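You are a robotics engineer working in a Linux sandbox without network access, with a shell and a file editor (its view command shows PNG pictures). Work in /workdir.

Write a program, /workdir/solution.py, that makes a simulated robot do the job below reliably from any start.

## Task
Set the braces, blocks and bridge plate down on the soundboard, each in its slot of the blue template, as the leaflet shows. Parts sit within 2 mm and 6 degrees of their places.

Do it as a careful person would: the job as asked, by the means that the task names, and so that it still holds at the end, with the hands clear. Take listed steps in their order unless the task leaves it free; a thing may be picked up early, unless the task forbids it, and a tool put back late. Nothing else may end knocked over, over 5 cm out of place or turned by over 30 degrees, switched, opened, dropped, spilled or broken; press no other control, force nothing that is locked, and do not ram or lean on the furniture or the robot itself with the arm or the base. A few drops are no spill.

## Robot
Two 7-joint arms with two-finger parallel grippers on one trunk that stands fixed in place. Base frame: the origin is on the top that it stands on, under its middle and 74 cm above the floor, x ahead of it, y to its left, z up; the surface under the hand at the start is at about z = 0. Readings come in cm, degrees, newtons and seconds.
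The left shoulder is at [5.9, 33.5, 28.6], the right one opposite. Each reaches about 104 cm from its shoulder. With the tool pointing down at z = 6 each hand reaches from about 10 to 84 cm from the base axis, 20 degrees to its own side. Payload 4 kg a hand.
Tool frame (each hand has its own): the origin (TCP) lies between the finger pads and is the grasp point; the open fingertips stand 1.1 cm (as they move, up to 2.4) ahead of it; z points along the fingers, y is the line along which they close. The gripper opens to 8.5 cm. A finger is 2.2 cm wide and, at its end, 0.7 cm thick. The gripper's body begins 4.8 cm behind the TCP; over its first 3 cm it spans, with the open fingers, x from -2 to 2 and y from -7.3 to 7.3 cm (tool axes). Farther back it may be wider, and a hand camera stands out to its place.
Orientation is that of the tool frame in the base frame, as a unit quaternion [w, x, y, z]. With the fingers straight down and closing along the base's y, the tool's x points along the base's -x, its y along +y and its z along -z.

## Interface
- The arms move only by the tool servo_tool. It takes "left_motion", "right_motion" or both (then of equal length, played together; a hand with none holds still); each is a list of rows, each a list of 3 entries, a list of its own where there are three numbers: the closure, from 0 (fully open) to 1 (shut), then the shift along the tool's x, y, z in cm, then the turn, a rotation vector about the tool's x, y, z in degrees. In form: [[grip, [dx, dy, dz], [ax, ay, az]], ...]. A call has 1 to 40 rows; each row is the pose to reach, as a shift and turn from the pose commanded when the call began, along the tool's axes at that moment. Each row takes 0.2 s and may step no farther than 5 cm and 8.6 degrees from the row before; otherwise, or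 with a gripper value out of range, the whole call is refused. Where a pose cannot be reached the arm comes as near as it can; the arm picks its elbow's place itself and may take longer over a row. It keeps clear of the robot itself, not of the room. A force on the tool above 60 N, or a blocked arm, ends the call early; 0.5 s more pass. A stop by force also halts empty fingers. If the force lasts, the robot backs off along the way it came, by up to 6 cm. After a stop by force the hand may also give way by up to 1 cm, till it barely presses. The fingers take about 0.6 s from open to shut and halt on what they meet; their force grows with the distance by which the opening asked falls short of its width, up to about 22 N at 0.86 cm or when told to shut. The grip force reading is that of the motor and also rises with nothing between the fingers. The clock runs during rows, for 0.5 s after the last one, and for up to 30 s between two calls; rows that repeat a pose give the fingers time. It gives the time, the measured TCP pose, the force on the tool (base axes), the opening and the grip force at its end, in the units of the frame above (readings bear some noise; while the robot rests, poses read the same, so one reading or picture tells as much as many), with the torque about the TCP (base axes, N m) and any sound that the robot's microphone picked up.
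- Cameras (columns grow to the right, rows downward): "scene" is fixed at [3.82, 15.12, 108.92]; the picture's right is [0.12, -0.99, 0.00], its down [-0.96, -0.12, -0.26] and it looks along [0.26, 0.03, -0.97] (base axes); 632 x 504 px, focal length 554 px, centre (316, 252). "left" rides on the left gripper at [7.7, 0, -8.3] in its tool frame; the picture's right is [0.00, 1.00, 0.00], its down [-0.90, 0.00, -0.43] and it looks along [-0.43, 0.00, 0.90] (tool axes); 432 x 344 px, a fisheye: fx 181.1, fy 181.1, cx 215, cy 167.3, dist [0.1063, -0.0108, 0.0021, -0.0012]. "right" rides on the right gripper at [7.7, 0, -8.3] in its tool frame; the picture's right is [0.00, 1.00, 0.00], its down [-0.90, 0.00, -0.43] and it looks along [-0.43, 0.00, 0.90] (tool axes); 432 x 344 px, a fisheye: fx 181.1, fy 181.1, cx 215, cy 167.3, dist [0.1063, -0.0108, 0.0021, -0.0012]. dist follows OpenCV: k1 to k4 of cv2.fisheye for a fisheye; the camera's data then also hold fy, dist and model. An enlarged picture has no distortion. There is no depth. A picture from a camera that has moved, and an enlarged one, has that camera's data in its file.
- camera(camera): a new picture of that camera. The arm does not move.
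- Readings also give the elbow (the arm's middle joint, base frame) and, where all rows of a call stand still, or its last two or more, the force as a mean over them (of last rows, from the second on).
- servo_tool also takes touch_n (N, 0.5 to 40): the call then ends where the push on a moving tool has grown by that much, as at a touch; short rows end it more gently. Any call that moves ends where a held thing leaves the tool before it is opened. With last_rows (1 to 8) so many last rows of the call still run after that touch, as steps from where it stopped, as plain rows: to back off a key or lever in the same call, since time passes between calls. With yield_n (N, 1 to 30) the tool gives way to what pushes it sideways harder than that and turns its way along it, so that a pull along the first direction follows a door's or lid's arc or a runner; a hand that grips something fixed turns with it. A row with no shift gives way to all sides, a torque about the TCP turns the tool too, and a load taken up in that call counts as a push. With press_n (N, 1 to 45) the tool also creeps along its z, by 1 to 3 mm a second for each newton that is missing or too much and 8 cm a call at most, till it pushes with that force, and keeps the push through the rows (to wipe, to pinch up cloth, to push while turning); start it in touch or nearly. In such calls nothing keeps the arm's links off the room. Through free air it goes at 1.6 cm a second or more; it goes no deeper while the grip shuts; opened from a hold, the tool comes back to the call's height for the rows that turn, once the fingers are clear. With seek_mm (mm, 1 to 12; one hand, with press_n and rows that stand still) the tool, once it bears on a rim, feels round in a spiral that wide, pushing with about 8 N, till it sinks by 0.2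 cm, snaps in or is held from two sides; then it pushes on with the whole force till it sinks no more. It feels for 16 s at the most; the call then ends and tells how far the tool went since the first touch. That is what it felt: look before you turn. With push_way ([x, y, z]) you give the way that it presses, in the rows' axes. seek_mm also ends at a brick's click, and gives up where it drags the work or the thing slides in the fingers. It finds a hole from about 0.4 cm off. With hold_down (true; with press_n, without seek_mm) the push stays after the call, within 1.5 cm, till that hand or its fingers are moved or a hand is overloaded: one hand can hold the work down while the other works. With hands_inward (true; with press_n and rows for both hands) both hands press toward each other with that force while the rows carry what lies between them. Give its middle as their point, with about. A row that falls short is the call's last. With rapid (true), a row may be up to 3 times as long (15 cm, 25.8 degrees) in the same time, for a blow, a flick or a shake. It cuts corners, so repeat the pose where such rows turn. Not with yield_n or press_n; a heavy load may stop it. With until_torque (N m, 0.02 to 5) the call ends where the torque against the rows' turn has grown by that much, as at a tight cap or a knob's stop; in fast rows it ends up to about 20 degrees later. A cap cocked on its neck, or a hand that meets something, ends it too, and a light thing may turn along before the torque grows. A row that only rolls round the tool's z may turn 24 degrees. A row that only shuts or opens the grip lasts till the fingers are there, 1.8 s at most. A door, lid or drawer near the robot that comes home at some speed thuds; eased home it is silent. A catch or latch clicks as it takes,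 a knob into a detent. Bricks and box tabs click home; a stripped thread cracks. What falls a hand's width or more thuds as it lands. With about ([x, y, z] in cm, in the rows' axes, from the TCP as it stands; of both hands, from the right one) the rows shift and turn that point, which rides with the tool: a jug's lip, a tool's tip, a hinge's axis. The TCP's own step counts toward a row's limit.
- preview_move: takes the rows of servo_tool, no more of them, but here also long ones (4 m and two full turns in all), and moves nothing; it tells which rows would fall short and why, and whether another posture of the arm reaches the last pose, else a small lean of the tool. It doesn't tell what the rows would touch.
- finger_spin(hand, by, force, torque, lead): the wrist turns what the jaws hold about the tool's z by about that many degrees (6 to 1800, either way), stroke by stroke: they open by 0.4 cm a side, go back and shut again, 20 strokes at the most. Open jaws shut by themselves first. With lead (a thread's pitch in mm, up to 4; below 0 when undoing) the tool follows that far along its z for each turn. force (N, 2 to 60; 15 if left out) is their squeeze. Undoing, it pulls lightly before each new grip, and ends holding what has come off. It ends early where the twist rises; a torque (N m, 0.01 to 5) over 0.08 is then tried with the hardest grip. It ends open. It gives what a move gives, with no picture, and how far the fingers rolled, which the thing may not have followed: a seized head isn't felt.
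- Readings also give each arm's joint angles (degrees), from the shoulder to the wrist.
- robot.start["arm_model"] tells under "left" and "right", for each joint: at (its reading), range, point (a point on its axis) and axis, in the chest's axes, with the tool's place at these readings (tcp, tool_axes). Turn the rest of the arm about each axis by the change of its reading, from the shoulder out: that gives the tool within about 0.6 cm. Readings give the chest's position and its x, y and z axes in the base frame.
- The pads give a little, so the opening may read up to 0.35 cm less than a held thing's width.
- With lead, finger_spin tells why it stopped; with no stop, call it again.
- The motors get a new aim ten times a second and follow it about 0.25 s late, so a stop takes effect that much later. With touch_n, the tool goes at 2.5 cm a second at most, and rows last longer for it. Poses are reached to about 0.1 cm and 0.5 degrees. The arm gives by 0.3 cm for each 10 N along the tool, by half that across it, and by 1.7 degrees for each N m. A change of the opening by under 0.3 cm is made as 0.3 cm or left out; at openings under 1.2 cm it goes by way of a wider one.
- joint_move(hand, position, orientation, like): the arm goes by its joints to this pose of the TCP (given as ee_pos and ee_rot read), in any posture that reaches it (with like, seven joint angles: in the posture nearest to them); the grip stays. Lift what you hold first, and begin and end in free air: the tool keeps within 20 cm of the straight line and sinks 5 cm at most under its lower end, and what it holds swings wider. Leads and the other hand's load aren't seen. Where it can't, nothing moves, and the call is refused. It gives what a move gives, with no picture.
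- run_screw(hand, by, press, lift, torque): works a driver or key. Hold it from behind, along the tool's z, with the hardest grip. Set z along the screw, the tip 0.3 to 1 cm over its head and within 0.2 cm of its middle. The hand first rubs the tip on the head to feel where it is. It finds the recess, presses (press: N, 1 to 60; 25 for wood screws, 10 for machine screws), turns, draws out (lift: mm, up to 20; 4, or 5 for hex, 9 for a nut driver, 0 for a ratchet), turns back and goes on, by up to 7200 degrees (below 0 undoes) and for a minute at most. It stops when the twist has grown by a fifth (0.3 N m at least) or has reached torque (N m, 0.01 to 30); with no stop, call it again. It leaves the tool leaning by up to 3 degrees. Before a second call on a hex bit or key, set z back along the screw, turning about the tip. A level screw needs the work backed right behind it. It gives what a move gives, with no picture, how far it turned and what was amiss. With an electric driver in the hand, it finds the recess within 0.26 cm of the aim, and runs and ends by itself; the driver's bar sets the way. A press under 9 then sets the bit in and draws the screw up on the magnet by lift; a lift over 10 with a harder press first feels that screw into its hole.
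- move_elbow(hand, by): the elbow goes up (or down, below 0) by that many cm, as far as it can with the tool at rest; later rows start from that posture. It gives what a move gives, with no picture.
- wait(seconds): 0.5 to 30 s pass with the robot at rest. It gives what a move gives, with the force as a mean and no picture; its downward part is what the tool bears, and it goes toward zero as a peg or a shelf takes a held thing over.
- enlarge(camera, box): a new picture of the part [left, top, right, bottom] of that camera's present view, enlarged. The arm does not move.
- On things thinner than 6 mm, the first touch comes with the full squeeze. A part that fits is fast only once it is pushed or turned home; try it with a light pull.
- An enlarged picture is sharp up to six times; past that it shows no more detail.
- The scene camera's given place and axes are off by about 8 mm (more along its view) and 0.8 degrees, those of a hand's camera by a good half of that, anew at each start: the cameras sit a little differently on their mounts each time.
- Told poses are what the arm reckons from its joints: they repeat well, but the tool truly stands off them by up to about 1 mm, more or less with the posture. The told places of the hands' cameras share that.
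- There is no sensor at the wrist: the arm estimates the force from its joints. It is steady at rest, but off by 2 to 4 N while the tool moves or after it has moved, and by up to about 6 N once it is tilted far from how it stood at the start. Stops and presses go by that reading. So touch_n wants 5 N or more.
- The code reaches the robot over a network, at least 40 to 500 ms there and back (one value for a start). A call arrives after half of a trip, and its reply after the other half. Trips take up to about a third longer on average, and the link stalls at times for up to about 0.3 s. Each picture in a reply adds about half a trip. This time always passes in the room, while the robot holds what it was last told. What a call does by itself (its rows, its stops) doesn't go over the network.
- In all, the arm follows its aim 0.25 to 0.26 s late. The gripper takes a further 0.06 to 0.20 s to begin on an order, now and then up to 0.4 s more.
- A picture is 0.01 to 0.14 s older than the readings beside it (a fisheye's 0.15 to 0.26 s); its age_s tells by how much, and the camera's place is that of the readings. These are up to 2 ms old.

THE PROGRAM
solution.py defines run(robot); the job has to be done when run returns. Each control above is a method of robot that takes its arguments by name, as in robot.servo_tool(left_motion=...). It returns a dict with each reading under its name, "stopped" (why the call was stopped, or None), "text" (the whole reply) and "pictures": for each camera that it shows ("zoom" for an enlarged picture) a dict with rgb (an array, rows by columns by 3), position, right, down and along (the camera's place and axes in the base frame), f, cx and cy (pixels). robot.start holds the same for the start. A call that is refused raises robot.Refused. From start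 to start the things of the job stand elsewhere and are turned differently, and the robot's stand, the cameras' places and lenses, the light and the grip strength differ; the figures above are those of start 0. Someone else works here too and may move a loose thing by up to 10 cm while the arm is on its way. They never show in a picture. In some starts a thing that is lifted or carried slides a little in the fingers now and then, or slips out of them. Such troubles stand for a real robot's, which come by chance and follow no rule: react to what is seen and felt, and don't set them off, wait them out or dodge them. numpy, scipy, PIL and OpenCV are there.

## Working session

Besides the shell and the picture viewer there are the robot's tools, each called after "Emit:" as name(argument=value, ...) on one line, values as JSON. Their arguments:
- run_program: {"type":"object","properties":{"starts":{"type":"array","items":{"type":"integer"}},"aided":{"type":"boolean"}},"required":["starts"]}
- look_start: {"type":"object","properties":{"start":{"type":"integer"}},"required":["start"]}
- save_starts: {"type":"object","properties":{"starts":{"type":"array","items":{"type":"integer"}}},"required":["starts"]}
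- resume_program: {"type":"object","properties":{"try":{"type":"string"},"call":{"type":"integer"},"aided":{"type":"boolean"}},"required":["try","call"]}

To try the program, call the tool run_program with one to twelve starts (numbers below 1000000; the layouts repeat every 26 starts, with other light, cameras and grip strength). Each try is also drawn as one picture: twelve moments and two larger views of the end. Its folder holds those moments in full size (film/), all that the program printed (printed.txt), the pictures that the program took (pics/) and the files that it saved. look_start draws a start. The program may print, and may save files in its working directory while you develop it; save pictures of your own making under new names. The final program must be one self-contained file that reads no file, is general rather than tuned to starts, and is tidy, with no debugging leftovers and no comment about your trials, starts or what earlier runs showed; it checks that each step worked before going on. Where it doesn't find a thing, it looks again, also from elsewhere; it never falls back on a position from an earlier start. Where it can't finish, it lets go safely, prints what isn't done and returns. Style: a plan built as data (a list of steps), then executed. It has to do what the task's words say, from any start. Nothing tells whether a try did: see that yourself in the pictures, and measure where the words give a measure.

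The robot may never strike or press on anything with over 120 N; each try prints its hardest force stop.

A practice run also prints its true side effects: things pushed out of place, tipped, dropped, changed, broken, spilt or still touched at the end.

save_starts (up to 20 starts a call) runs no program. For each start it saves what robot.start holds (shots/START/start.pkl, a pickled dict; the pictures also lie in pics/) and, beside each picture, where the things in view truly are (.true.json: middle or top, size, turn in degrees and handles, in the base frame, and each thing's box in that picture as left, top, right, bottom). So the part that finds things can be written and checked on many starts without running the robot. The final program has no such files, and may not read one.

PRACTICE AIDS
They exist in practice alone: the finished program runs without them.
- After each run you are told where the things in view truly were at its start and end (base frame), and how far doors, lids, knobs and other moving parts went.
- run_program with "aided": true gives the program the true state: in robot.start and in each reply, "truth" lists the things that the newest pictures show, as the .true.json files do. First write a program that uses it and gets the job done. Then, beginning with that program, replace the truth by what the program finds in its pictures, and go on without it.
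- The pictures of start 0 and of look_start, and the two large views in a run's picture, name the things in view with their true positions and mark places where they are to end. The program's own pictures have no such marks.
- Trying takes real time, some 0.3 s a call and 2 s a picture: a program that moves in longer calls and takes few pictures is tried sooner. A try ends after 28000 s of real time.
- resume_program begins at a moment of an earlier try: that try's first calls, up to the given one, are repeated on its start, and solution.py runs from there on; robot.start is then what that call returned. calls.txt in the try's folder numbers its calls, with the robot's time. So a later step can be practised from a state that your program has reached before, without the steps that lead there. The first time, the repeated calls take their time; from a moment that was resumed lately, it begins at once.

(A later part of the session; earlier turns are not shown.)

```bash
cd /workdir; cat src/40_* src/45_*
```

```text
# ---------------------------------------------------------------- pictures

TABLE_COLOUR = np.float32((1.27, 1, 0.75))


class Camera:
    """How a camera truly sits against its told pose, and its colour cast."""

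    def __init__(self, picture):
        self.offset = np.eye(4)
        rgb = cv2.blur(picture["rgb"], (5, 5)).reshape(-1, 3).astype(np.float32)
        red, green, blue = rgb.T
        wood = rgb[(red > 60) & (red < 245) & (red > 1.35 * blue) & (red > 1.15 * green)]
        cast = np.median(wood / wood[:, 1:2], axis=0) if len(wood) > 200 else TABLE_COLOUR
        self.gains = TABLE_COLOUR / cast


class View:
    """A hand's picture, with its colour cast taken out."""

    def __init__(self, picture, camera, tool):
        self.picture, self.camera, self.tool = picture, camera, tool
        self.told = from_axes(move(tool, LENS), [picture["right"], picture["down"], picture["along"]])
        self.rgb = cv2.GaussianBlur(picture["rgb"] * camera.gains, (0, 0), 0.6)
        self.hidden = None  # the mask of what the robot hides

    @property
    def eye(self):
        return self.told @ self.camera.offset

    def pixels(self, rays):
        """Where points in the camera's frame show."""
        lens = self.picture
        if lens.get("model") == "fisheye":
            side = np.linalg.norm(rays[..., :2], axis=-1, keepdims=True) + 1e-9
            angle = np.arctan2(side, rays[..., 2:])
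            offsets = rays[..., :2] / side * angle * np.polyval([*lens["dist"][::-1], 1], angle ** 2)
        else:
            offsets = rays[..., :2] / np.maximum(rays[..., 2:], 1e-3)
        return offsets * lens["f"] + (lens["cx"], lens["cy"])

    def project(self, points):
        return self.pixels(local(self.eye, points))

    def rays(self, pixels):
        """The directions in which an enlarged picture's pixels look."""
        offsets = (pixels - (self.picture["cx"], self.picture["cy"])) / self.picture["f"]
        return unit(offsets @ self.eye[:3, :2].T + self.eye[:3, 2])

    def on_plane(self, pixels, z):
        rays = self.rays(pixels)
        return self.eye[:3, 3] + rays * ((z - self.eye[2, 3]) / np.minimum(rays[..., 2:], -0.05))

    def grain(self, point):
        """The size of a pixel at that point."""
        return np.maximum(local(self.eye, point)[..., 2], 1) / self.picture["f"]

    def outline(self, corners):
        """The outline of a convex solid, clockwise in the picture."""
        return cv2.convexHull(self.project(corners).astype(np.float32))[:, 0]

    def cover(self, solids):
        """The mask of convex solids, each given by its corners."""
        mask = np.zeros(self.rgb.shape[:2], np.uint8)
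        for corners in solids:
            if local(self.eye, corners)[:, 2].max() > 1:
                cv2.fillConvexPoly(mask, (self.outline(corners).clip(-1e5, 1e5) * 8).astype(np.int32), 1, shift=3)
        return mask

    def behind(self, spheres):
        """The mask of what spheres hide."""
        height, width = self.rgb.shape[:2]
        rays = self.rays(np.dstack(np.meshgrid(np.arange(1.5, width, 4), np.arange(1.5, height, 4))))
        centres, radii = spheres[:, :3] - self.eye[:3, 3], spheres[:, 3] + 0.15
        grazing = (centres ** 2).sum(axis=1) - radii ** 2
        hit = (rays @ centres[grazing > 1].T > np.sqrt(grazing[grazing > 1])).any(axis=-1)
        return cv2.resize(cv2.dilate(hit.astype(np.uint8), None), (width, height), interpolation=cv2.INTER_NEAREST)

    def spared(self, mask, points):
        """Which points show outside the mask."""
        pixels = self.project(points)
        columns, rows = np.moveaxis(pixels.round().clip(0, np.subtract(mask.shape[::-1], 1)).astype(int), -1, 0)
        return self.holds(pixels) & (mask[rows, columns] == 0)

    def sees_well(self, point, slant=48):
        """Whether the camera is near enough to a point, and steeply enough over it, to measure a part there."""
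        way = self.eye[:3, 3] - point
        return np.linalg.norm(way) < min(45, way[2] / np.cos(np.radians(slant)))

    def holds(self, pixels):
        return ((pixels > 1) & (pixels < np.subtract(self.rgb.shape[1::-1], 2))).all(axis=-1)

    def colours(self, pixels):
        """The colours at a 2D array of pixels; black outside the picture."""
        return cv2.remap(self.rgb, pixels.clip(-9, 9999).astype(np.float32), None, cv2.INTER_LINEAR)


def is_blue(rgb):
    return (rgb[..., 2] > 1.08 * rgb[..., 0] + 3) & (rgb[..., 1] > rgb[..., 0])


def is_wood(rgb):
    return rgb[..., 0] > 1.25 * rgb[..., 2] + 6


def blueness(rgb):
    """About zero on all woods."""
    return rgb[..., 2] - 0.62 * rgb[..., 0]


def paleness(rgb):
    """Zero on the table, also in shade or glare; above on spruce, below on the dark woods."""
    return rgb @ np.float32((-0.47, 1, -0.54)) / (rgb.mean(axis=-1) + 10)


def greenness(rgb):
    """Lower on the blocks than on anything round them."""
    return (rgb[..., 1] - rgb[..., 0]) / (rgb[..., 1] + rgb[..., 0] + 10)


def floor_grid(cell, z=0.0):
    """Points on a level plane over all of the table that can be reached; x by rows, y by columns."""
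    x, y = np.meshgrid(np.arange(-25, 95, cell), np.arange(-75, 110, cell), indexing="ij")
    return np.dstack([x, y, np.full_like(x, z)])


@dataclass
class Edges:
    """Points of a model, and where across its edges a view shows them."""
    view: View
    points: np.ndarray
    pixels: np.ndarray
    normals: np.ndarray  # in cm a pixel

    def errors(self, frame, eye):
        return ((self.view.pixels(local(eye, move(frame, self.points))) - self.pixels) * self.normals).sum(axis=1)


def trace(view, frame, points, ways, reach, tone, accept):
    """Looks for edges within `reach`: the tone steps up to the right of their ways.

    accept(inner, outer) judges the colours on both sides.
    """
    if not len(points):
        return Edges(view, points, points[:, :2], points[:, :2])
    pixels, scale = view.project(move(frame, points)), 1 / view.grain(move(frame, points))
    along = unit(view.project(move(frame, points + 0.01 * ways)) - pixels)
    across = along[:, ::-1] * (-1, 1)
    steps = np.linspace(-1, 1, 33)
    spans = np.maximum(reach * scale, 3.5)
    lines = pixels[:, None] + (across * spans[:, None])[:, None] * steps[:, None]
    colours = np.mean([view.colours(lines + along[:, None] * side) for side in (-1, 0, 1)], axis=0)
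    tones = tone(colours)
    rise = tones - (tones[:, :5].mean(axis=1) + tones[:, -5:].mean(axis=1))[:, None] / 2
    last = np.minimum(32 - np.argmax(rise[:, ::-1] < 0, axis=1), 31)
    low, high = (rise[np.arange(len(rise)), last + by] for by in (0, 1))
    found = steps[last] - low / np.maximum(high - low, 1e-6) / 16
    good = (view.holds(lines).all(axis=1) & (abs(found) < 0.75)
            & accept(colours[:, :5].mean(axis=1), colours[:, -5:].mean(axis=1)))
    return Edges(view, points[good], (pixels + across * (found * spans)[:, None])[good],
                 (across / scale[:, None])[good])


def wood_on_blue(inner, outer):
    return is_blue(outer) & ((blueness(inner) < 0.3 * blueness(outer)) | (inner[..., 0] > inner[..., 2] + 10))


def block_on_anything(inner, outer):
    return greenness(inner) < np.minimum(-0.13, greenness(outer) - 0.04)


def grown(mask, by):
    return cv2.dilate(mask, None, iterations=by)


# ---------------------------------------------------------------- seeing the template

def spot_template(views):
    """The template's rough pose, from the pattern of blue and wood; None where no view shows it."""
    cell, half = 0.4, 56
    grid = floor_grid(cell, TEMPLATE_TOP)
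    pattern = np.zeros((2 * half + 1, 2 * half + 1), np.float32)
    cells = [(curve[:, 1::-1] / cell + half).round().astype(np.int32)
             for curve in [OUTLINE * 1.1, OUTLINE, SOUNDHOLE] + [step.rim for step in PLAN]]
    for index, polygon in enumerate(cells):
        cv2.fillPoly(pattern, [polygon], 1 if index == 1 else -2)
    pattern /= abs(pattern).sum()
    best = 0.3, None
    for view in views:
        colours = view.colours(view.project(grid))
        seen = is_blue(colours).astype(np.float32) - is_wood(colours)
        for yaw in range(0, 360, 3):
            turned = cv2.warpAffine(pattern, cv2.getRotationMatrix2D((half, half), yaw, 1), pattern.shape)
            _, score, _, (column, row) = cv2.minMaxLoc(cv2.matchTemplate(seen, turned, cv2.TM_CCORR))
            if score > best[0]:
                best = score, flat(*grid[row + half, column + half], yaw)
    return best[1]


def trace_template(view, template, reach, hidden):
    points, ways = TEMPLATE_EDGES
    free = view.spared(hidden, move(template, points))
    return trace(view, template, points[free], ways[free], reach, blueness, wood_on_blue)


def calibrate(views, template, solids):
    """Fits the camera's offset and the template's pose to views from several sides.

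    Returns that pose, or None where the views do not agree.
    """
    camera = views[0].camera
    spread = np.r_[[0.4] * 3, [0.5] * 3, 2, 2, 4, ([0.04] * 3 + [0.08] * 3) * len(views)]
    x = np.zeros(len(spread))

    def frames(x):
        return [pose(own[:3]) @ template @ flat(x[6], x[7], 0, x[8]) @ pose(turn=own[3:])
                for own in x[9:].reshape(-1, 6)]

    def errors(x):
        return np.concatenate([edges.errors(frame, edges.view.told @ pose(x[:3], x[3:6]))
                               for edges, frame in zip(traced, frames(x))])

    for reach in (1.2, 0.8, 0.5, 0.3, 0.25):
        camera.offset = pose(x[:3], x[3:6])
        traced = [trace_template(view, frame, reach, grown(view.hidden | view.cover(solids), 4))
                  for view, frame in zip(views, frames(x))]
        x = robust_fit(errors, x, spread, reach / 10)
    camera.offset = pose(x[:3], x[3:6])
    agree = np.median(abs(errors(x))) < 0.03 and min(len(edges.points) for edges in traced) > 80
    return template @ flat(x[6], x[7], 0, x[8]) if agree else None


# ---------------------------------------------------------------- seeing the loose parts

STANCES = [stance for shape in dict.fromkeys(step.shape for step in PLAN) if shape is not SLIM_BRACE
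           for stance in stances_of(shape)]


class Patch:
    """Pixels of pale or of dark wood in a view, within the mask `clear` where such wood would show."""

    def __init__(self, view, pale, mask, clear):
        self.view, self.pale, self.mask, self.clear = view, pale, mask & clear, clear

    def pixels(self):
        return np.argwhere(self.mask)[:, ::-1]

    def border(self):
        return grown(1 - self.mask, 1) & self.mask

    def rim(self):
        """The pixels of its border where it is seen to end."""
        return np.argwhere(self.border & ~grown(1 - self.clear, 2))[:, ::-1]

    def without(self, mask):
        return Patch(self.view, self.pale, self.mask, self.clear & (1 - mask))

    def pieces(self, bridging):
        """Its connected pieces; gaps of twice `bridging` pixels, and narrow strips out of sight, do not part them."""
        joined = grown(self.mask, bridging) | (grown(self.mask, 4 * bridging) & (1 - self.clear))
        labels = cv2.connectedComponents(joined)[1] * self.mask
        return [Patch(self.view, self.pale, np.uint8(labels == label), self.clear)
                for label in np.flatnonzero(np.bincount(labels.ravel()) > 40) if label]

    def at(self, part):
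        """The pieces of it that overlap the part."""
        labels = cv2.connectedComponents(self.mask)[1]
        met = labels[(self.view.cover([part.corners]) & self.mask) > 0]
        return Patch(self.view, self.pale, np.uint8(np.isin(labels, np.unique(met))), self.clear)

    def in_sight(self, part, beyond=0):
        """Which points along the part, and that far beyond its ends, could show."""
        runs = np.linspace(-1, 1, 21) * (part.stance.size[0] / 2 + beyond)
        return self.view.spared(1 - self.clear, part.middle + np.outer(runs, part.foot[:3, 0]))

    def overlap(self, part):
        """The share that the patch and the part's outline have in common."""
        model = self.view.cover([part.corners]) & self.clear
        return cv2.countNonZero(model & self.mask) / max(cv2.countNonZero(model | self.mask), 1)

    def match(self, part):
        """The overlap, less a toll on the widest gap between the outlines, which tells slender parts apart."""
        if not self.pale:
            return self.overlap(part) - 0.14
        model = self.view.cover([part.corners]) & self.clear
        gaps = [cv2.distanceTransform(1 - a, cv2.DIST_L2, 3)[b > 0]
                for a, b in ((model, self.mask), (self.mask, model))]
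        gap = np.sort(np.r_[(*gaps, np.zeros(12))])[-12]  # a few stray pixels do not count
        return self.overlap(part) - 0.7 * max(0, gap - 1.5) * self.view.grain(part.middle)

    def slid(self, part):
        """The part, slid and turned on the level till its outline lies on the patch's."""
        def foot(x):
            middle = part.middle * (1, 1, 0)
            return flat(*(middle + (x[0], x[1], 0)), x[2]) @ shifted(part.foot, -middle)

        def errors(x):
            polygon = self.view.outline(move(foot(x), corners))
            normals = unit(np.roll(polygon, -1, axis=0) - polygon)[:, ::-1] * (1, -1)
            return (rim @ normals.T - (polygon * normals).sum(axis=1)).max(axis=1)

        rim, corners, x = self.rim[::len(self.rim) // 300 + 1], local(part.foot, part.corners), np.zeros(3)
        for scale in (4, 2, 1, 1):
            x = robust_fit(errors, x, (2, 2, 20), scale, rounds=2)
        return replace(part, foot=foot(x))

    def fitted(self, part, rested):
        """The part where it explains the patch, resting on what lies under it there."""
        for _ in range(2):
            part = self.slid(part)
            resting, sight = rested(part), self.view.eye[:3, 3] - part.middle
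            rise = resting.middle[2] - part.middle[2]
            if abs(rise) < 0.05:
                return resting
            part = replace(resting, foot=shifted(resting.foot, sight * (1, 1, 0) * rise / sight[2]))
        return self.slid(part)

    def guesses(self, stance):
        """The two likeliest ways in which a shape in that stance could make the patch."""
        spots = self.view.on_plane(self.pixels[::3], stance.size[2] / 2 + 0.4)[:, :2]
        axes = np.linalg.eigh(np.cov(spots.T))[1]
        runs = spots @ axes
        middle = axes @ (runs.min(axis=0) + runs.max(axis=0)) / 2
        length = stance.size.max()
        if not 0.7 * length < np.ptp(runs[:, 1]) < 1.15 * length + (1 if self.pale else 3):
            return []
        turns = (0, 180) if length > 6 or self.pale else range(0, 180, 15)
        parts = [Part(stance, flat(*middle, 0.4, heading(axes[:, 1]) + turn)) for turn in turns]
        return sorted(parts, key=self.overlap)[-2:]

    def recognised(self, rested):
        """The part that explains the patch; or None. Its ends must show, and a fallen one must show from above."""
        def merit(part):
            shown = self.in_sight(part, beyond=0.7 if self.pale else 0)
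            sighted = shown[0] and shown[-1] and shown.mean() > 0.6
            return self.match(part) - 0.05 * (not part.stance.standing) if sighted else 0

        if len(self.rim) < max(12, 0 if self.pale else 0.85 * self.border.sum()):
            return None
        parts = [self.fitted(guess, rested) for stance in STANCES if stance.shape.pale == self.pale
                 for guess in self.guesses(stance)]
        best = max(parts, key=merit, default=None)
        if best and merit(best) > 0.68 and (best.stance.standing or self.view.sees_well(best.middle, slant=28)):
            return best
        return None


def woods(view, template):
    """All the pale and all the dark wood that a view shows, apart from the table's and the board's own."""
    hidden, pixels = view.hidden, np.dstack(np.meshgrid(*map(np.arange, view.rgb.shape[1::-1])))
    top, low = (local(template, view.on_plane(pixels, z)) for z in (TEMPLATE_TOP, BOARD_TOP))
    blue = BLUE.under(top)
    spruce = grown(np.uint8((SOUNDBOARD.under(top) | SOUNDBOARD.under(low)) & ~blue), 2)
    board = grown(view.cover([move(template, BOARD_CORNERS)]), 2) > 0
    tone = cv2.GaussianBlur(paleness(view.rgb), (0, 0), 0.5)
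    plain = is_wood(view.rgb) & (hidden == 0) & (spruce == 0)
    table_tone, board_tone = (np.median(np.r_[tone[zone & plain & (abs(tone - usual) < 0.025)], [usual] * 3000])
                              for zone, usual in ((~board, 0), (board, 0.032)))
    limit = np.where(blue, 0.01, np.where(board, board_tone + 0.019, table_tone + 0.027))
    woody = view.rgb[..., 0] > 1.1 * view.rgb[..., 2] + 1
    glow = tone * (view.rgb.mean(axis=-1) + 10)
    halo = glow < 0.22 * grown(glow, 2)  # of bright spruce, blurred into the shade beside it
    pale, dark = (cv2.morphologyEx(cv2.medianBlur(np.uint8(mask & woody), 3), cv2.MORPH_CLOSE, None)
                  for mask in ((tone > limit) & ~halo, tone < table_tone - 0.028))
    return Patch(view, True, pale, 1 - (hidden | spruce)), Patch(view, False, dark, 1 - hidden)


def notch_evidence(view, part):
    """How much more of the table than of spruce shows where the part should have its notch."""
    _, width, height = part.shape.size
    near = np.sign(local(part.frame, view.eye[:3, 3])[1]) * width / 2
    y, z = (near, 0.3) if part.shape.notch_z < height / 2 else (-near, 1.25)
    runs = np.linspace(-0.5, 0.5, 11)[:, None] + np.linspace(-0.2, 0.2, 5)
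    tones = [paleness(view.colours(view.project(move(part.frame, np.dstack(
        [x + runs, np.full_like(runs, y), np.full_like(runs, z)])))).mean(axis=1)).min() for x in (NOTCH_X, -NOTCH_X)]
    return tones[1] - tones[0]


# ---------------------------------------------------------------- seeing a part over the template

def silhouette(view, frame, corners, spacing=0.12):
    """Points of a convex solid on its outline in the view, and the outline's directions there."""
    order = cv2.convexHull(view.project(move(frame, corners)).astype(np.float32), returnPoints=False)[:, 0]
    return along_sides(corners[order[::-1]], spacing, 0.1)


def fit_template(view, template, solids):
    """The template's pose as this view shows it; or None."""
    x, hidden = np.zeros(4), grown(view.hidden | view.cover(solids), 5)
    for reach in (0.4, 0.25):
        edges = trace_template(view, template @ flat(*x), reach, hidden)
        if len(edges.points) < 30:
            return None
        x = robust_fit(lambda x: edges.errors(template @ flat(*x), view.eye), x, (0.3, 0.3, 0.05, 0.4), 0.03)
    return template @ flat(*x)


def fit_held(view, frame, shape):
    """The pose of a part that the fingers hold by its sides, as it shows against the blue; or None."""
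    def slipped(x):
        return frame @ flat(x[0], x[1], 0, x[2])

    def errors(x):
        return edges.errors(slipped(x), view.eye)

    x = np.zeros(3)
    for reach in (0.6, 0.35, 0.2):
        edges = trace(view, slipped(x), *silhouette(view, slipped(x), shape.corners), reach, blueness, wood_on_blue)
        if len(edges.points) < 4:
            return None
        x = robust_fit(errors, x, (0.5, 0.05, 0.5), reach / 7)
    beyond_end = np.sign(local(frame, view.eye[:3, 3])[0]) * (shape.size[0] / 2 + 0.4)
    end_in_view = view.holds(view.project(move(frame, (beyond_end, 0, 0.5))))
    fitting, on_end = abs(errors(x)) < 0.04, abs(errors(x + (1, 0, 0)) - errors(x)) > 0.25
    found = fitting.mean() > 0.5 and abs(x[0]) < 0.45 and (not end_in_view or (fitting & on_end).sum() > 1)
    return slipped(x) if found else None


def ground_behind(eye, points):
    """Where the lines of sight through the points meet the template; all in its frame."""
    return eye + (points - eye) * (eye[2] / (eye[2] - points[:, 2:]))


def shows_seated(view, template, step, others):
    """Whether a view from the side shows the part's upper outline where it belongs; None if it cannot tell."""
    seat, eye = template @ step.seat, local(template, view.eye[:3, 3])
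    points, ways = silhouette(view, seat, np.vstack([local(step.seat, step.rim), step.shape.corners[4:]]))
    chosen = (points[:, 2] > SLOT_DEPTH + 0.05) & view.spared(grown(view.hidden, 6), move(seat, points))
    if step.shape in (TAIL_BLOCK, NECK_BLOCK):
        chosen &= abs(ways[:, 0]) > 0.7
        tolerance, colours = 0.11, (greenness, block_on_anything)
    else:
        behind = ground_behind(eye, move(step.seat, points))
        chosen &= (BLUE.under(behind) & BLUE.under(behind + 0.45 * unit((behind - eye) * (1, 1, 0)))
                   & view.spared(grown(view.cover(others), 6), move(seat, points)))
        tolerance, colours = 0.09, (blueness, wood_on_blue)
    if chosen.sum() < 8:
        return None
    miss = abs(trace(view, seat, points[chosen], ways[chosen], 0.25, *colours).errors(seat, view.eye))
    return (miss < tolerance + 0.5 * view.grain(seat[:3, 3])).sum() > 0.65 * chosen.sum()
```

```bash
cd /workdir; cat src/50_* src/60_*
```

```text
# ---------------------------------------------------------------- what stands in the way

LEAFLET_LEAN = 0.45  # cm backward for each cm of height
TRAVEL_FLOOR = 5.5   # over the tallest part
HOVER_FLOOR = TRAVEL_FLOOR + 1.5
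TABLE_GRID = floor_grid(1.0)
JOINT_SWEEP = np.array((1, 1, 0.8, 0.8, 0.5, 0.5, 0.2))  # how much each joint moves the arm about


class Walls:
    """The walls and the leaflet, taken to stand where the wood of the table is seen to end."""

    def __init__(self, views, template):
        grid = floor_grid(0.5)
        seen = np.any([is_wood(view.colours(view.project(grid))) for view in views], axis=0)
        _, labels = cv2.connectedComponents(cv2.morphologyEx(seen.astype(np.uint8), cv2.MORPH_OPEN, None))
        by_board = np.linalg.norm(grid - template[:3, 3], axis=2) < 18
        table = labels == np.argmax(np.bincount(labels[by_board], minlength=2)[1:]) + 1
        askew = wrap(heading(template[:2, 0]), 90)
        self.sides = [self.side(grid[table], flat(0, 0, 0, askew + way)) for way in (0, 90, -90)]
        ends = np.where(table, grid[..., 0], -99).max(axis=0)
        ends = cv2.morphologyEx(ends[None], cv2.MORPH_CLOSE, np.ones((1, 5)))[0]
        inside = (ends > template[0, 3] + 10) & (grid[0, :, 1] < self.sides[1][1] - 6)
        self.leaflet = np.c_[ends, grid[0, :, 1]][inside][::2]

    @staticmethod
    def side(points, frame):
        """The line along the frame's x that the wood reaches over 12 cm at least: normal and offset."""
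        ahead, aside, _ = local(frame, points).T
        strips = np.round(aside)
        return frame[:3, 0], sorted(ahead[strips == strip].max() for strip in np.unique(strips))[-12]

    def gaps(self, spheres):
        x, y, z, radius = spheres.T
        gaps = np.min([offset - spheres[:, :3] @ normal for normal, offset in self.sides], axis=0) - radius
        near = x + radius + 3 > self.leaflet[:, 0].min() + LEAFLET_LEAN * z
        ahead = self.leaflet[:, 0] + (LEAFLET_LEAN * z - x)[near, None]
        apart = np.hypot(np.maximum(ahead, 0) / np.hypot(1, LEAFLET_LEAN), self.leaflet[:, 1] - y[near, None])
        gaps[near] = np.minimum(gaps[near], apart.min(axis=1) - radius[near])
        return gaps


def gaps_to_box(spheres, foot, size):
    """How far each sphere is from a box, given by the middle of its underside."""
    beyond = abs(local(foot, spheres[:, :3]) - (0, 0, size[2] / 2)) - np.divide(size, 2)
    return np.linalg.norm(np.maximum(beyond, 0), axis=1) + np.minimum(beyond.max(axis=1), 0) - spheres[:, 3]


def gaps_to_spheres(spheres, others):
    return (cdist(spheres[:, :3], others[:, :3]) - others[:, 3]).min(axis=1) - spheres[:, 3]


class Room:
    """All that is known to stand about. Its gaps are what is left over a safety margin."""

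    def __init__(self, hands, template, walls):
        self.hands, self.template, self.walls = hands, template, walls
        self.fixed = np.vstack([CAMERA_POST] + [hand.chain.column for hand in hands])
        self.loose, self.seated = [], {}
        self.rests = None  # the plate's rest, in a list, once the plate has been seen
        self.bare = np.zeros(TABLE_GRID.shape[:2], bool)

    @property
    def parts(self):
        return self.loose + list(self.seated.values())

    def other(self, hand):
        return self.hands[hand is self.hands[0]]

    def boxes(self, skip=None):
        return ([(part.foot, part.stance.size) for part in self.parts if part is not skip]
                + [(foot, REST_SIZE) for foot in self.rests or []])

    def rested(self, part):
        """The part, let down onto whatever is under it."""
        level = flat(*part.foot[:2, 3], 0, heading(part.foot[:2, 0]))
        if part.shape is PLATE and self.rests is None:
            return replace(part, foot=raised(level, REST_SIZE[2]))
        runs = np.linspace(-1, 1, 41) * (part.stance.size[0] / 2 - 0.3)
        points = move(level, np.outer(runs, (1, 0, 0)))
        spots = local(self.template, points)
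        tops = np.max([area.top * area.under(spots) for area in (BOARD, SOUNDBOARD)], axis=0)
        for foot, size in self.boxes():
            under = (abs(local(foot, points)[:, :2]) < np.divide(size[:2], 2)).all(axis=1)
            tops[under] = np.maximum(tops[under], foot[2, 3] + size[2])
        slopes = np.linspace(-0.5, 0.5, 201)
        lifts = (tops - np.outer(slopes, runs)).max(axis=1)
        best = np.argmin(lifts + 0.01 * abs(slopes))
        return replace(part, foot=raised(level, lifts[best]) @ pose(turn=(0, -heading((1, slopes[best])), 0)))

    def gap_to_furniture(self, spheres):
        return min(self.walls.gaps(spheres).min() - 0.8, gaps_to_spheres(spheres, self.fixed).min() - 0.5)

    def gap_to_parts(self, point):
        return min((gaps_to_box(as_spheres(point), *box)[0] for box in self.boxes()), default=np.inf)

    def gap_to_boxes(self, spheres, skip=None):
        """To the parts and the board."""
        spots = local(self.template, spheres[:, :3])
        gaps = [np.hypot(area.distance(spots), np.maximum(spheres[:, 2] - area.top, 0)) - spheres[:, 3]
                for area in (BOARD, SOUNDBOARD)]
        return np.min(gaps + [gaps_to_box(spheres, *box) for box in self.boxes(skip)])

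    def gap_to_things(self, spheres, skip=None):
        """To the parts, the board and the table."""
        low = spheres[spheres[:, 2] - spheres[:, 3] < 9]
        return min(self.gap_to_boxes(low, skip), lowest(low)) - 0.08 if len(low) else 3.0

    def without(self, *parts):
        room = copy.copy(self)
        room.loose = [other for other in self.loose if other not in parts]
        return room

    def bare_spots(self):
        return TABLE_GRID[::3, ::3][self.bare[::3, ::3]]

    def is_bare(self, spheres):
        """Whether the table has been seen bare all round under the spheres."""
        rows, columns = (spheres[:, :2] - TABLE_GRID[0, 0, :2]).round().astype(int).T
        inner = cv2.erode(self.bare.astype(np.uint8), None, iterations=2, borderValue=0)
        return inner[rows.clip(0, len(inner) - 1), columns.clip(0, inner.shape[1] - 1)].all()

    def gap_in_travel(self, hand, postures, riding, other_at=PARKING):
        spheres = hand.chain.body(postures, riding).reshape(-1, 4)
        other = self.other(hand)
        other = other.chain.body(other_at, HAND_ROUGHLY if other.load is None else other.riding)[0]
        return min(self.gap_to_furniture(spheres), lowest(spheres) - TRAVEL_FLOOR,
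                   gaps_to_spheres(spheres, other).min() - 2)

    def route(self, hand, start, goal, *setting):
        """The postures by which the arm gets from `start` to `goal` in straight joint moves; or None.

        Where the straight move is not free, two random trees grow toward each other.
        """
        needed = min(1.0, self.gap_in_travel(hand, [start, goal], *setting)) - 0.25

        def free(a, b):
            postures = np.linspace(a, b, int(abs(a - b).max() / 2.5) + 2)[::-1]
            if hand.refused and cdist(postures[:-1], hand.refused).min() < 6:
                return False
            return all(self.gap_in_travel(hand, postures[first::4], *setting) > needed for first in (0, 2, 1, 3)
                       if first < len(postures))

        def grow(ways, aim):
            """Adds steps toward `aim` to a tree. Returns the way there, if it gets there."""
            way = ways[np.argmin(np.linalg.norm(([way[-1] for way in ways] - aim) * JOINT_SWEEP, axis=1))]
            for stop in np.linspace(way[-1], aim, int(np.linalg.norm((way[-1] - aim) * JOINT_SWEEP) / 12) + 2)[1:]:
                if not free(way[-1], stop):
                    return None
                way = way + [stop]
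                ways.append(way)
            return way

        if free(start, goal):
            return [goal]
        if not free(goal, goal):
            return None
        trees, chance = ([[start]], [[goal]]), np.random.default_rng(0)
        for attempt in range(1500):
            own, other = trees[attempt % 2], trees[1 - attempt % 2]
            near = chance.choice([own[chance.integers(len(own))][-1], start + chance.random() * (goal - start)])
            count = len(own)
            grow(own, np.clip(near + chance.normal(0, min(10 + attempt / 5, 35), 7), *hand.chain.handy_range))
            joined = grow(other, own[-1][-1]) if len(own) > count else None
            if joined:
                way = (own[-1] + joined[-2::-1])[::-1 if attempt % 2 else 1]
                stops, index = [], 0
                while index < len(way) - 1:
                    index = next(ahead for ahead in range(len(way) - 1, index, -1)
                                 if ahead == index + 1 or free(way[index], way[ahead]))
                    stops.append(way[index])
                return stops
        return None


# ---------------------------------------------------------------- driving a hand

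class Trouble(Exception):
    """Something did not go as it should; the step may be tried again, after a look at the place `near`."""

    def __init__(self, why, near=None):
        super().__init__(why)
        self.near = near


class Slip(Trouble):
    """A part has left the fingers."""


class Hand:
    """An arm with its gripper and camera, and the latest readings of it."""

    def __init__(self, robot, name):
        start = robot.start
        self.robot, self.name = robot, name
        self.chain = Chain(start["arm_model"][name], from_axes(start["chest position"], start["chest axes"]))
        self.camera = Camera(start["pictures"][name])
        self.asked, self.refused = FULL_OPENING, []  # the opening asked for, and postures that the arm refused
        self.load, self.held, self.span = None, None, 0  # the part in the hand, its pose there and its width
        self.read(start)
        self.aim = self.tool
        self.overview = View(start["pictures"][name], self.camera, self.tool)

    def read(self, reply):
        axes = Rotation.from_quat(np.roll(reply[f"{self.name}_ee_rot"], -1)).as_matrix().T
        self.tool = from_axes(reply[f"{self.name}_ee_pos"], axes)
        self.angles = np.array(reply[f"{self.name}_joint angles"], float)
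        self.opening = reply[f"{self.name}_gripper_width"]
        self.force = np.array(reply[f"{self.name}_force"], float)
        self.stopped = reply["stopped"]
        if self.stopped:
            self.aim = self.tool
        if self.load is not None and self.opening < self.span - 0.35:
            dropped, self.load = self.load, None
            raise Slip(f"the {dropped.shape.name} slipped out of the fingers", near=self.tool[:3, 3])

    @property
    def riding(self):
        """Spheres of the gripper and its load, in the tool frame."""
        if self.load is None:
            return hand_shape(round(self.opening, 1))
        return loaded_hand(self.opening, self.load.shape, self.held)

    def play(self, poses, **options):
        """Goes through the poses, a row each. Returns whether the call ran to its end."""
        steps = [inv(self.aim) @ goal for goal in poses]
        rows = [[1 - self.asked / FULL_OPENING, step[:3, 3].tolist(), turn_of(step).tolist()] for step in steps]
        reply = self.robot.servo_tool(**{f"{self.name}_motion": rows}, **options)
        self.aim = poses[-1]
        self.read(reply)
        return not self.stopped

    def slide(self, goal, stride=1.5, **options):
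        """Goes straight to `goal`, by `stride` cm a row at most."""
        distance, angle = gap_between(self.aim, goal)
        count = min(40, int(max(distance / stride, angle / 4)) + 1)
        return self.play([between(self.aim, goal, (row + 1) / count) for row in range(count)], **options)

    def set_opening(self, opening):
        self.asked = min(opening, FULL_OPENING)
        self.play([self.aim])

    def grip(self, width):
        """Closes gently on something that wide. Returns whether the fingers found it."""
        for opening in (width + 0.3, width - 0.2, 0):
            self.set_opening(opening)
        self.span = self.opening
        return abs(self.opening - width) < 0.14

    def release(self, opening):
        self.load = None
        self.set_opening(opening)

    def swing(self, angles, goal, leg=50):
        """Goes by the joints to the pose `goal` in the posture `angles`. Returns whether the arm took the way.

        The legs are short enough to be straight; where the arm refuses one, it is offered shorter ones.
        """
        count = int(abs((angles - self.angles) * (1, 1, 1, 1, 1, 1, 0.4)).max() / leg) + 1
        for share, like in enumerate(np.linspace(self.angles, angles, count + 1)[1:], 1):
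            aim = goal if share == count else self.chain.forward(like)[0]
            try:
                reply = self.robot.joint_move(
                    hand=self.name, position=aim[:3, 3].tolist(), like=like.tolist(),
                    orientation=np.roll(Rotation.from_matrix(aim[:3, :3]).as_quat(), 1).tolist())
            except self.robot.Refused:
                if leg > 15:
                    return self.swing(angles, goal, 15)
                self.refused.append(like)
                return False
            self.aim = aim
            self.read(reply)
            if self.stopped:
                raise Trouble(f"the {self.name} arm was stopped: {self.stopped}")
        return True

    def over(self, goal):
        """Goes level till the tool stands over `goal`."""
        self.slide(raised(goal, self.aim[2, 3] - goal[2, 3]))

    def settle(self, goal):
        """Goes to `goal`, and makes up for half of what the arm falls short while that is much."""
        self.slide(goal)
        for _ in range(3):
            distance, angle = gap_between(self.tool, goal)
            if distance < 0.06 and angle < 0.25:
                break
            self.play([self.aim @ inv(self.tool) @ between(self.tool, goal, 0.5)])
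            self.aim = goal

    def rise(self):
        """Goes straight up to the height of travel."""
        lacking = HOVER_FLOOR - lowest(placed(self.tool, self.riding))
        if lacking > 1:
            self.slide(raised(self.aim, lacking))

    def look_round(self):
        """Takes a new whole picture from higher up."""
        self.slide(raised(self.aim, 5))
        self.read(self.robot.wait(seconds=0.5))
        self.overview = View(self.robot.camera(camera=self.name)["pictures"][self.name], self.camera, self.tool)

    def pixels(self, tool, points):
        """Where points show in the whole picture, with the tool at that pose."""
        return self.overview.project(move(self.overview.tool, local(tool, points)))

    def look(self, points):
        """Comes to rest and takes an enlarged picture of the points, as far as the camera sees them."""
        self.read(self.robot.wait(seconds=0.5))
        pixels, size = self.pixels(self.tool, points), self.overview.rgb.shape[1::-1]
        low, high = np.clip([pixels.min(axis=0), pixels.max(axis=0)], (95, 0), (size[0] - 95, 235))
        side = max(*(high - low), 72)
        corner = np.clip((low + high - side) / 2, 0, np.subtract(size, side))
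        reply = self.robot.enlarge(camera=self.name, box=np.r_[corner, corner + side].astype(int).tolist())
        return View(reply["pictures"]["zoom"], self.camera, self.tool)
```

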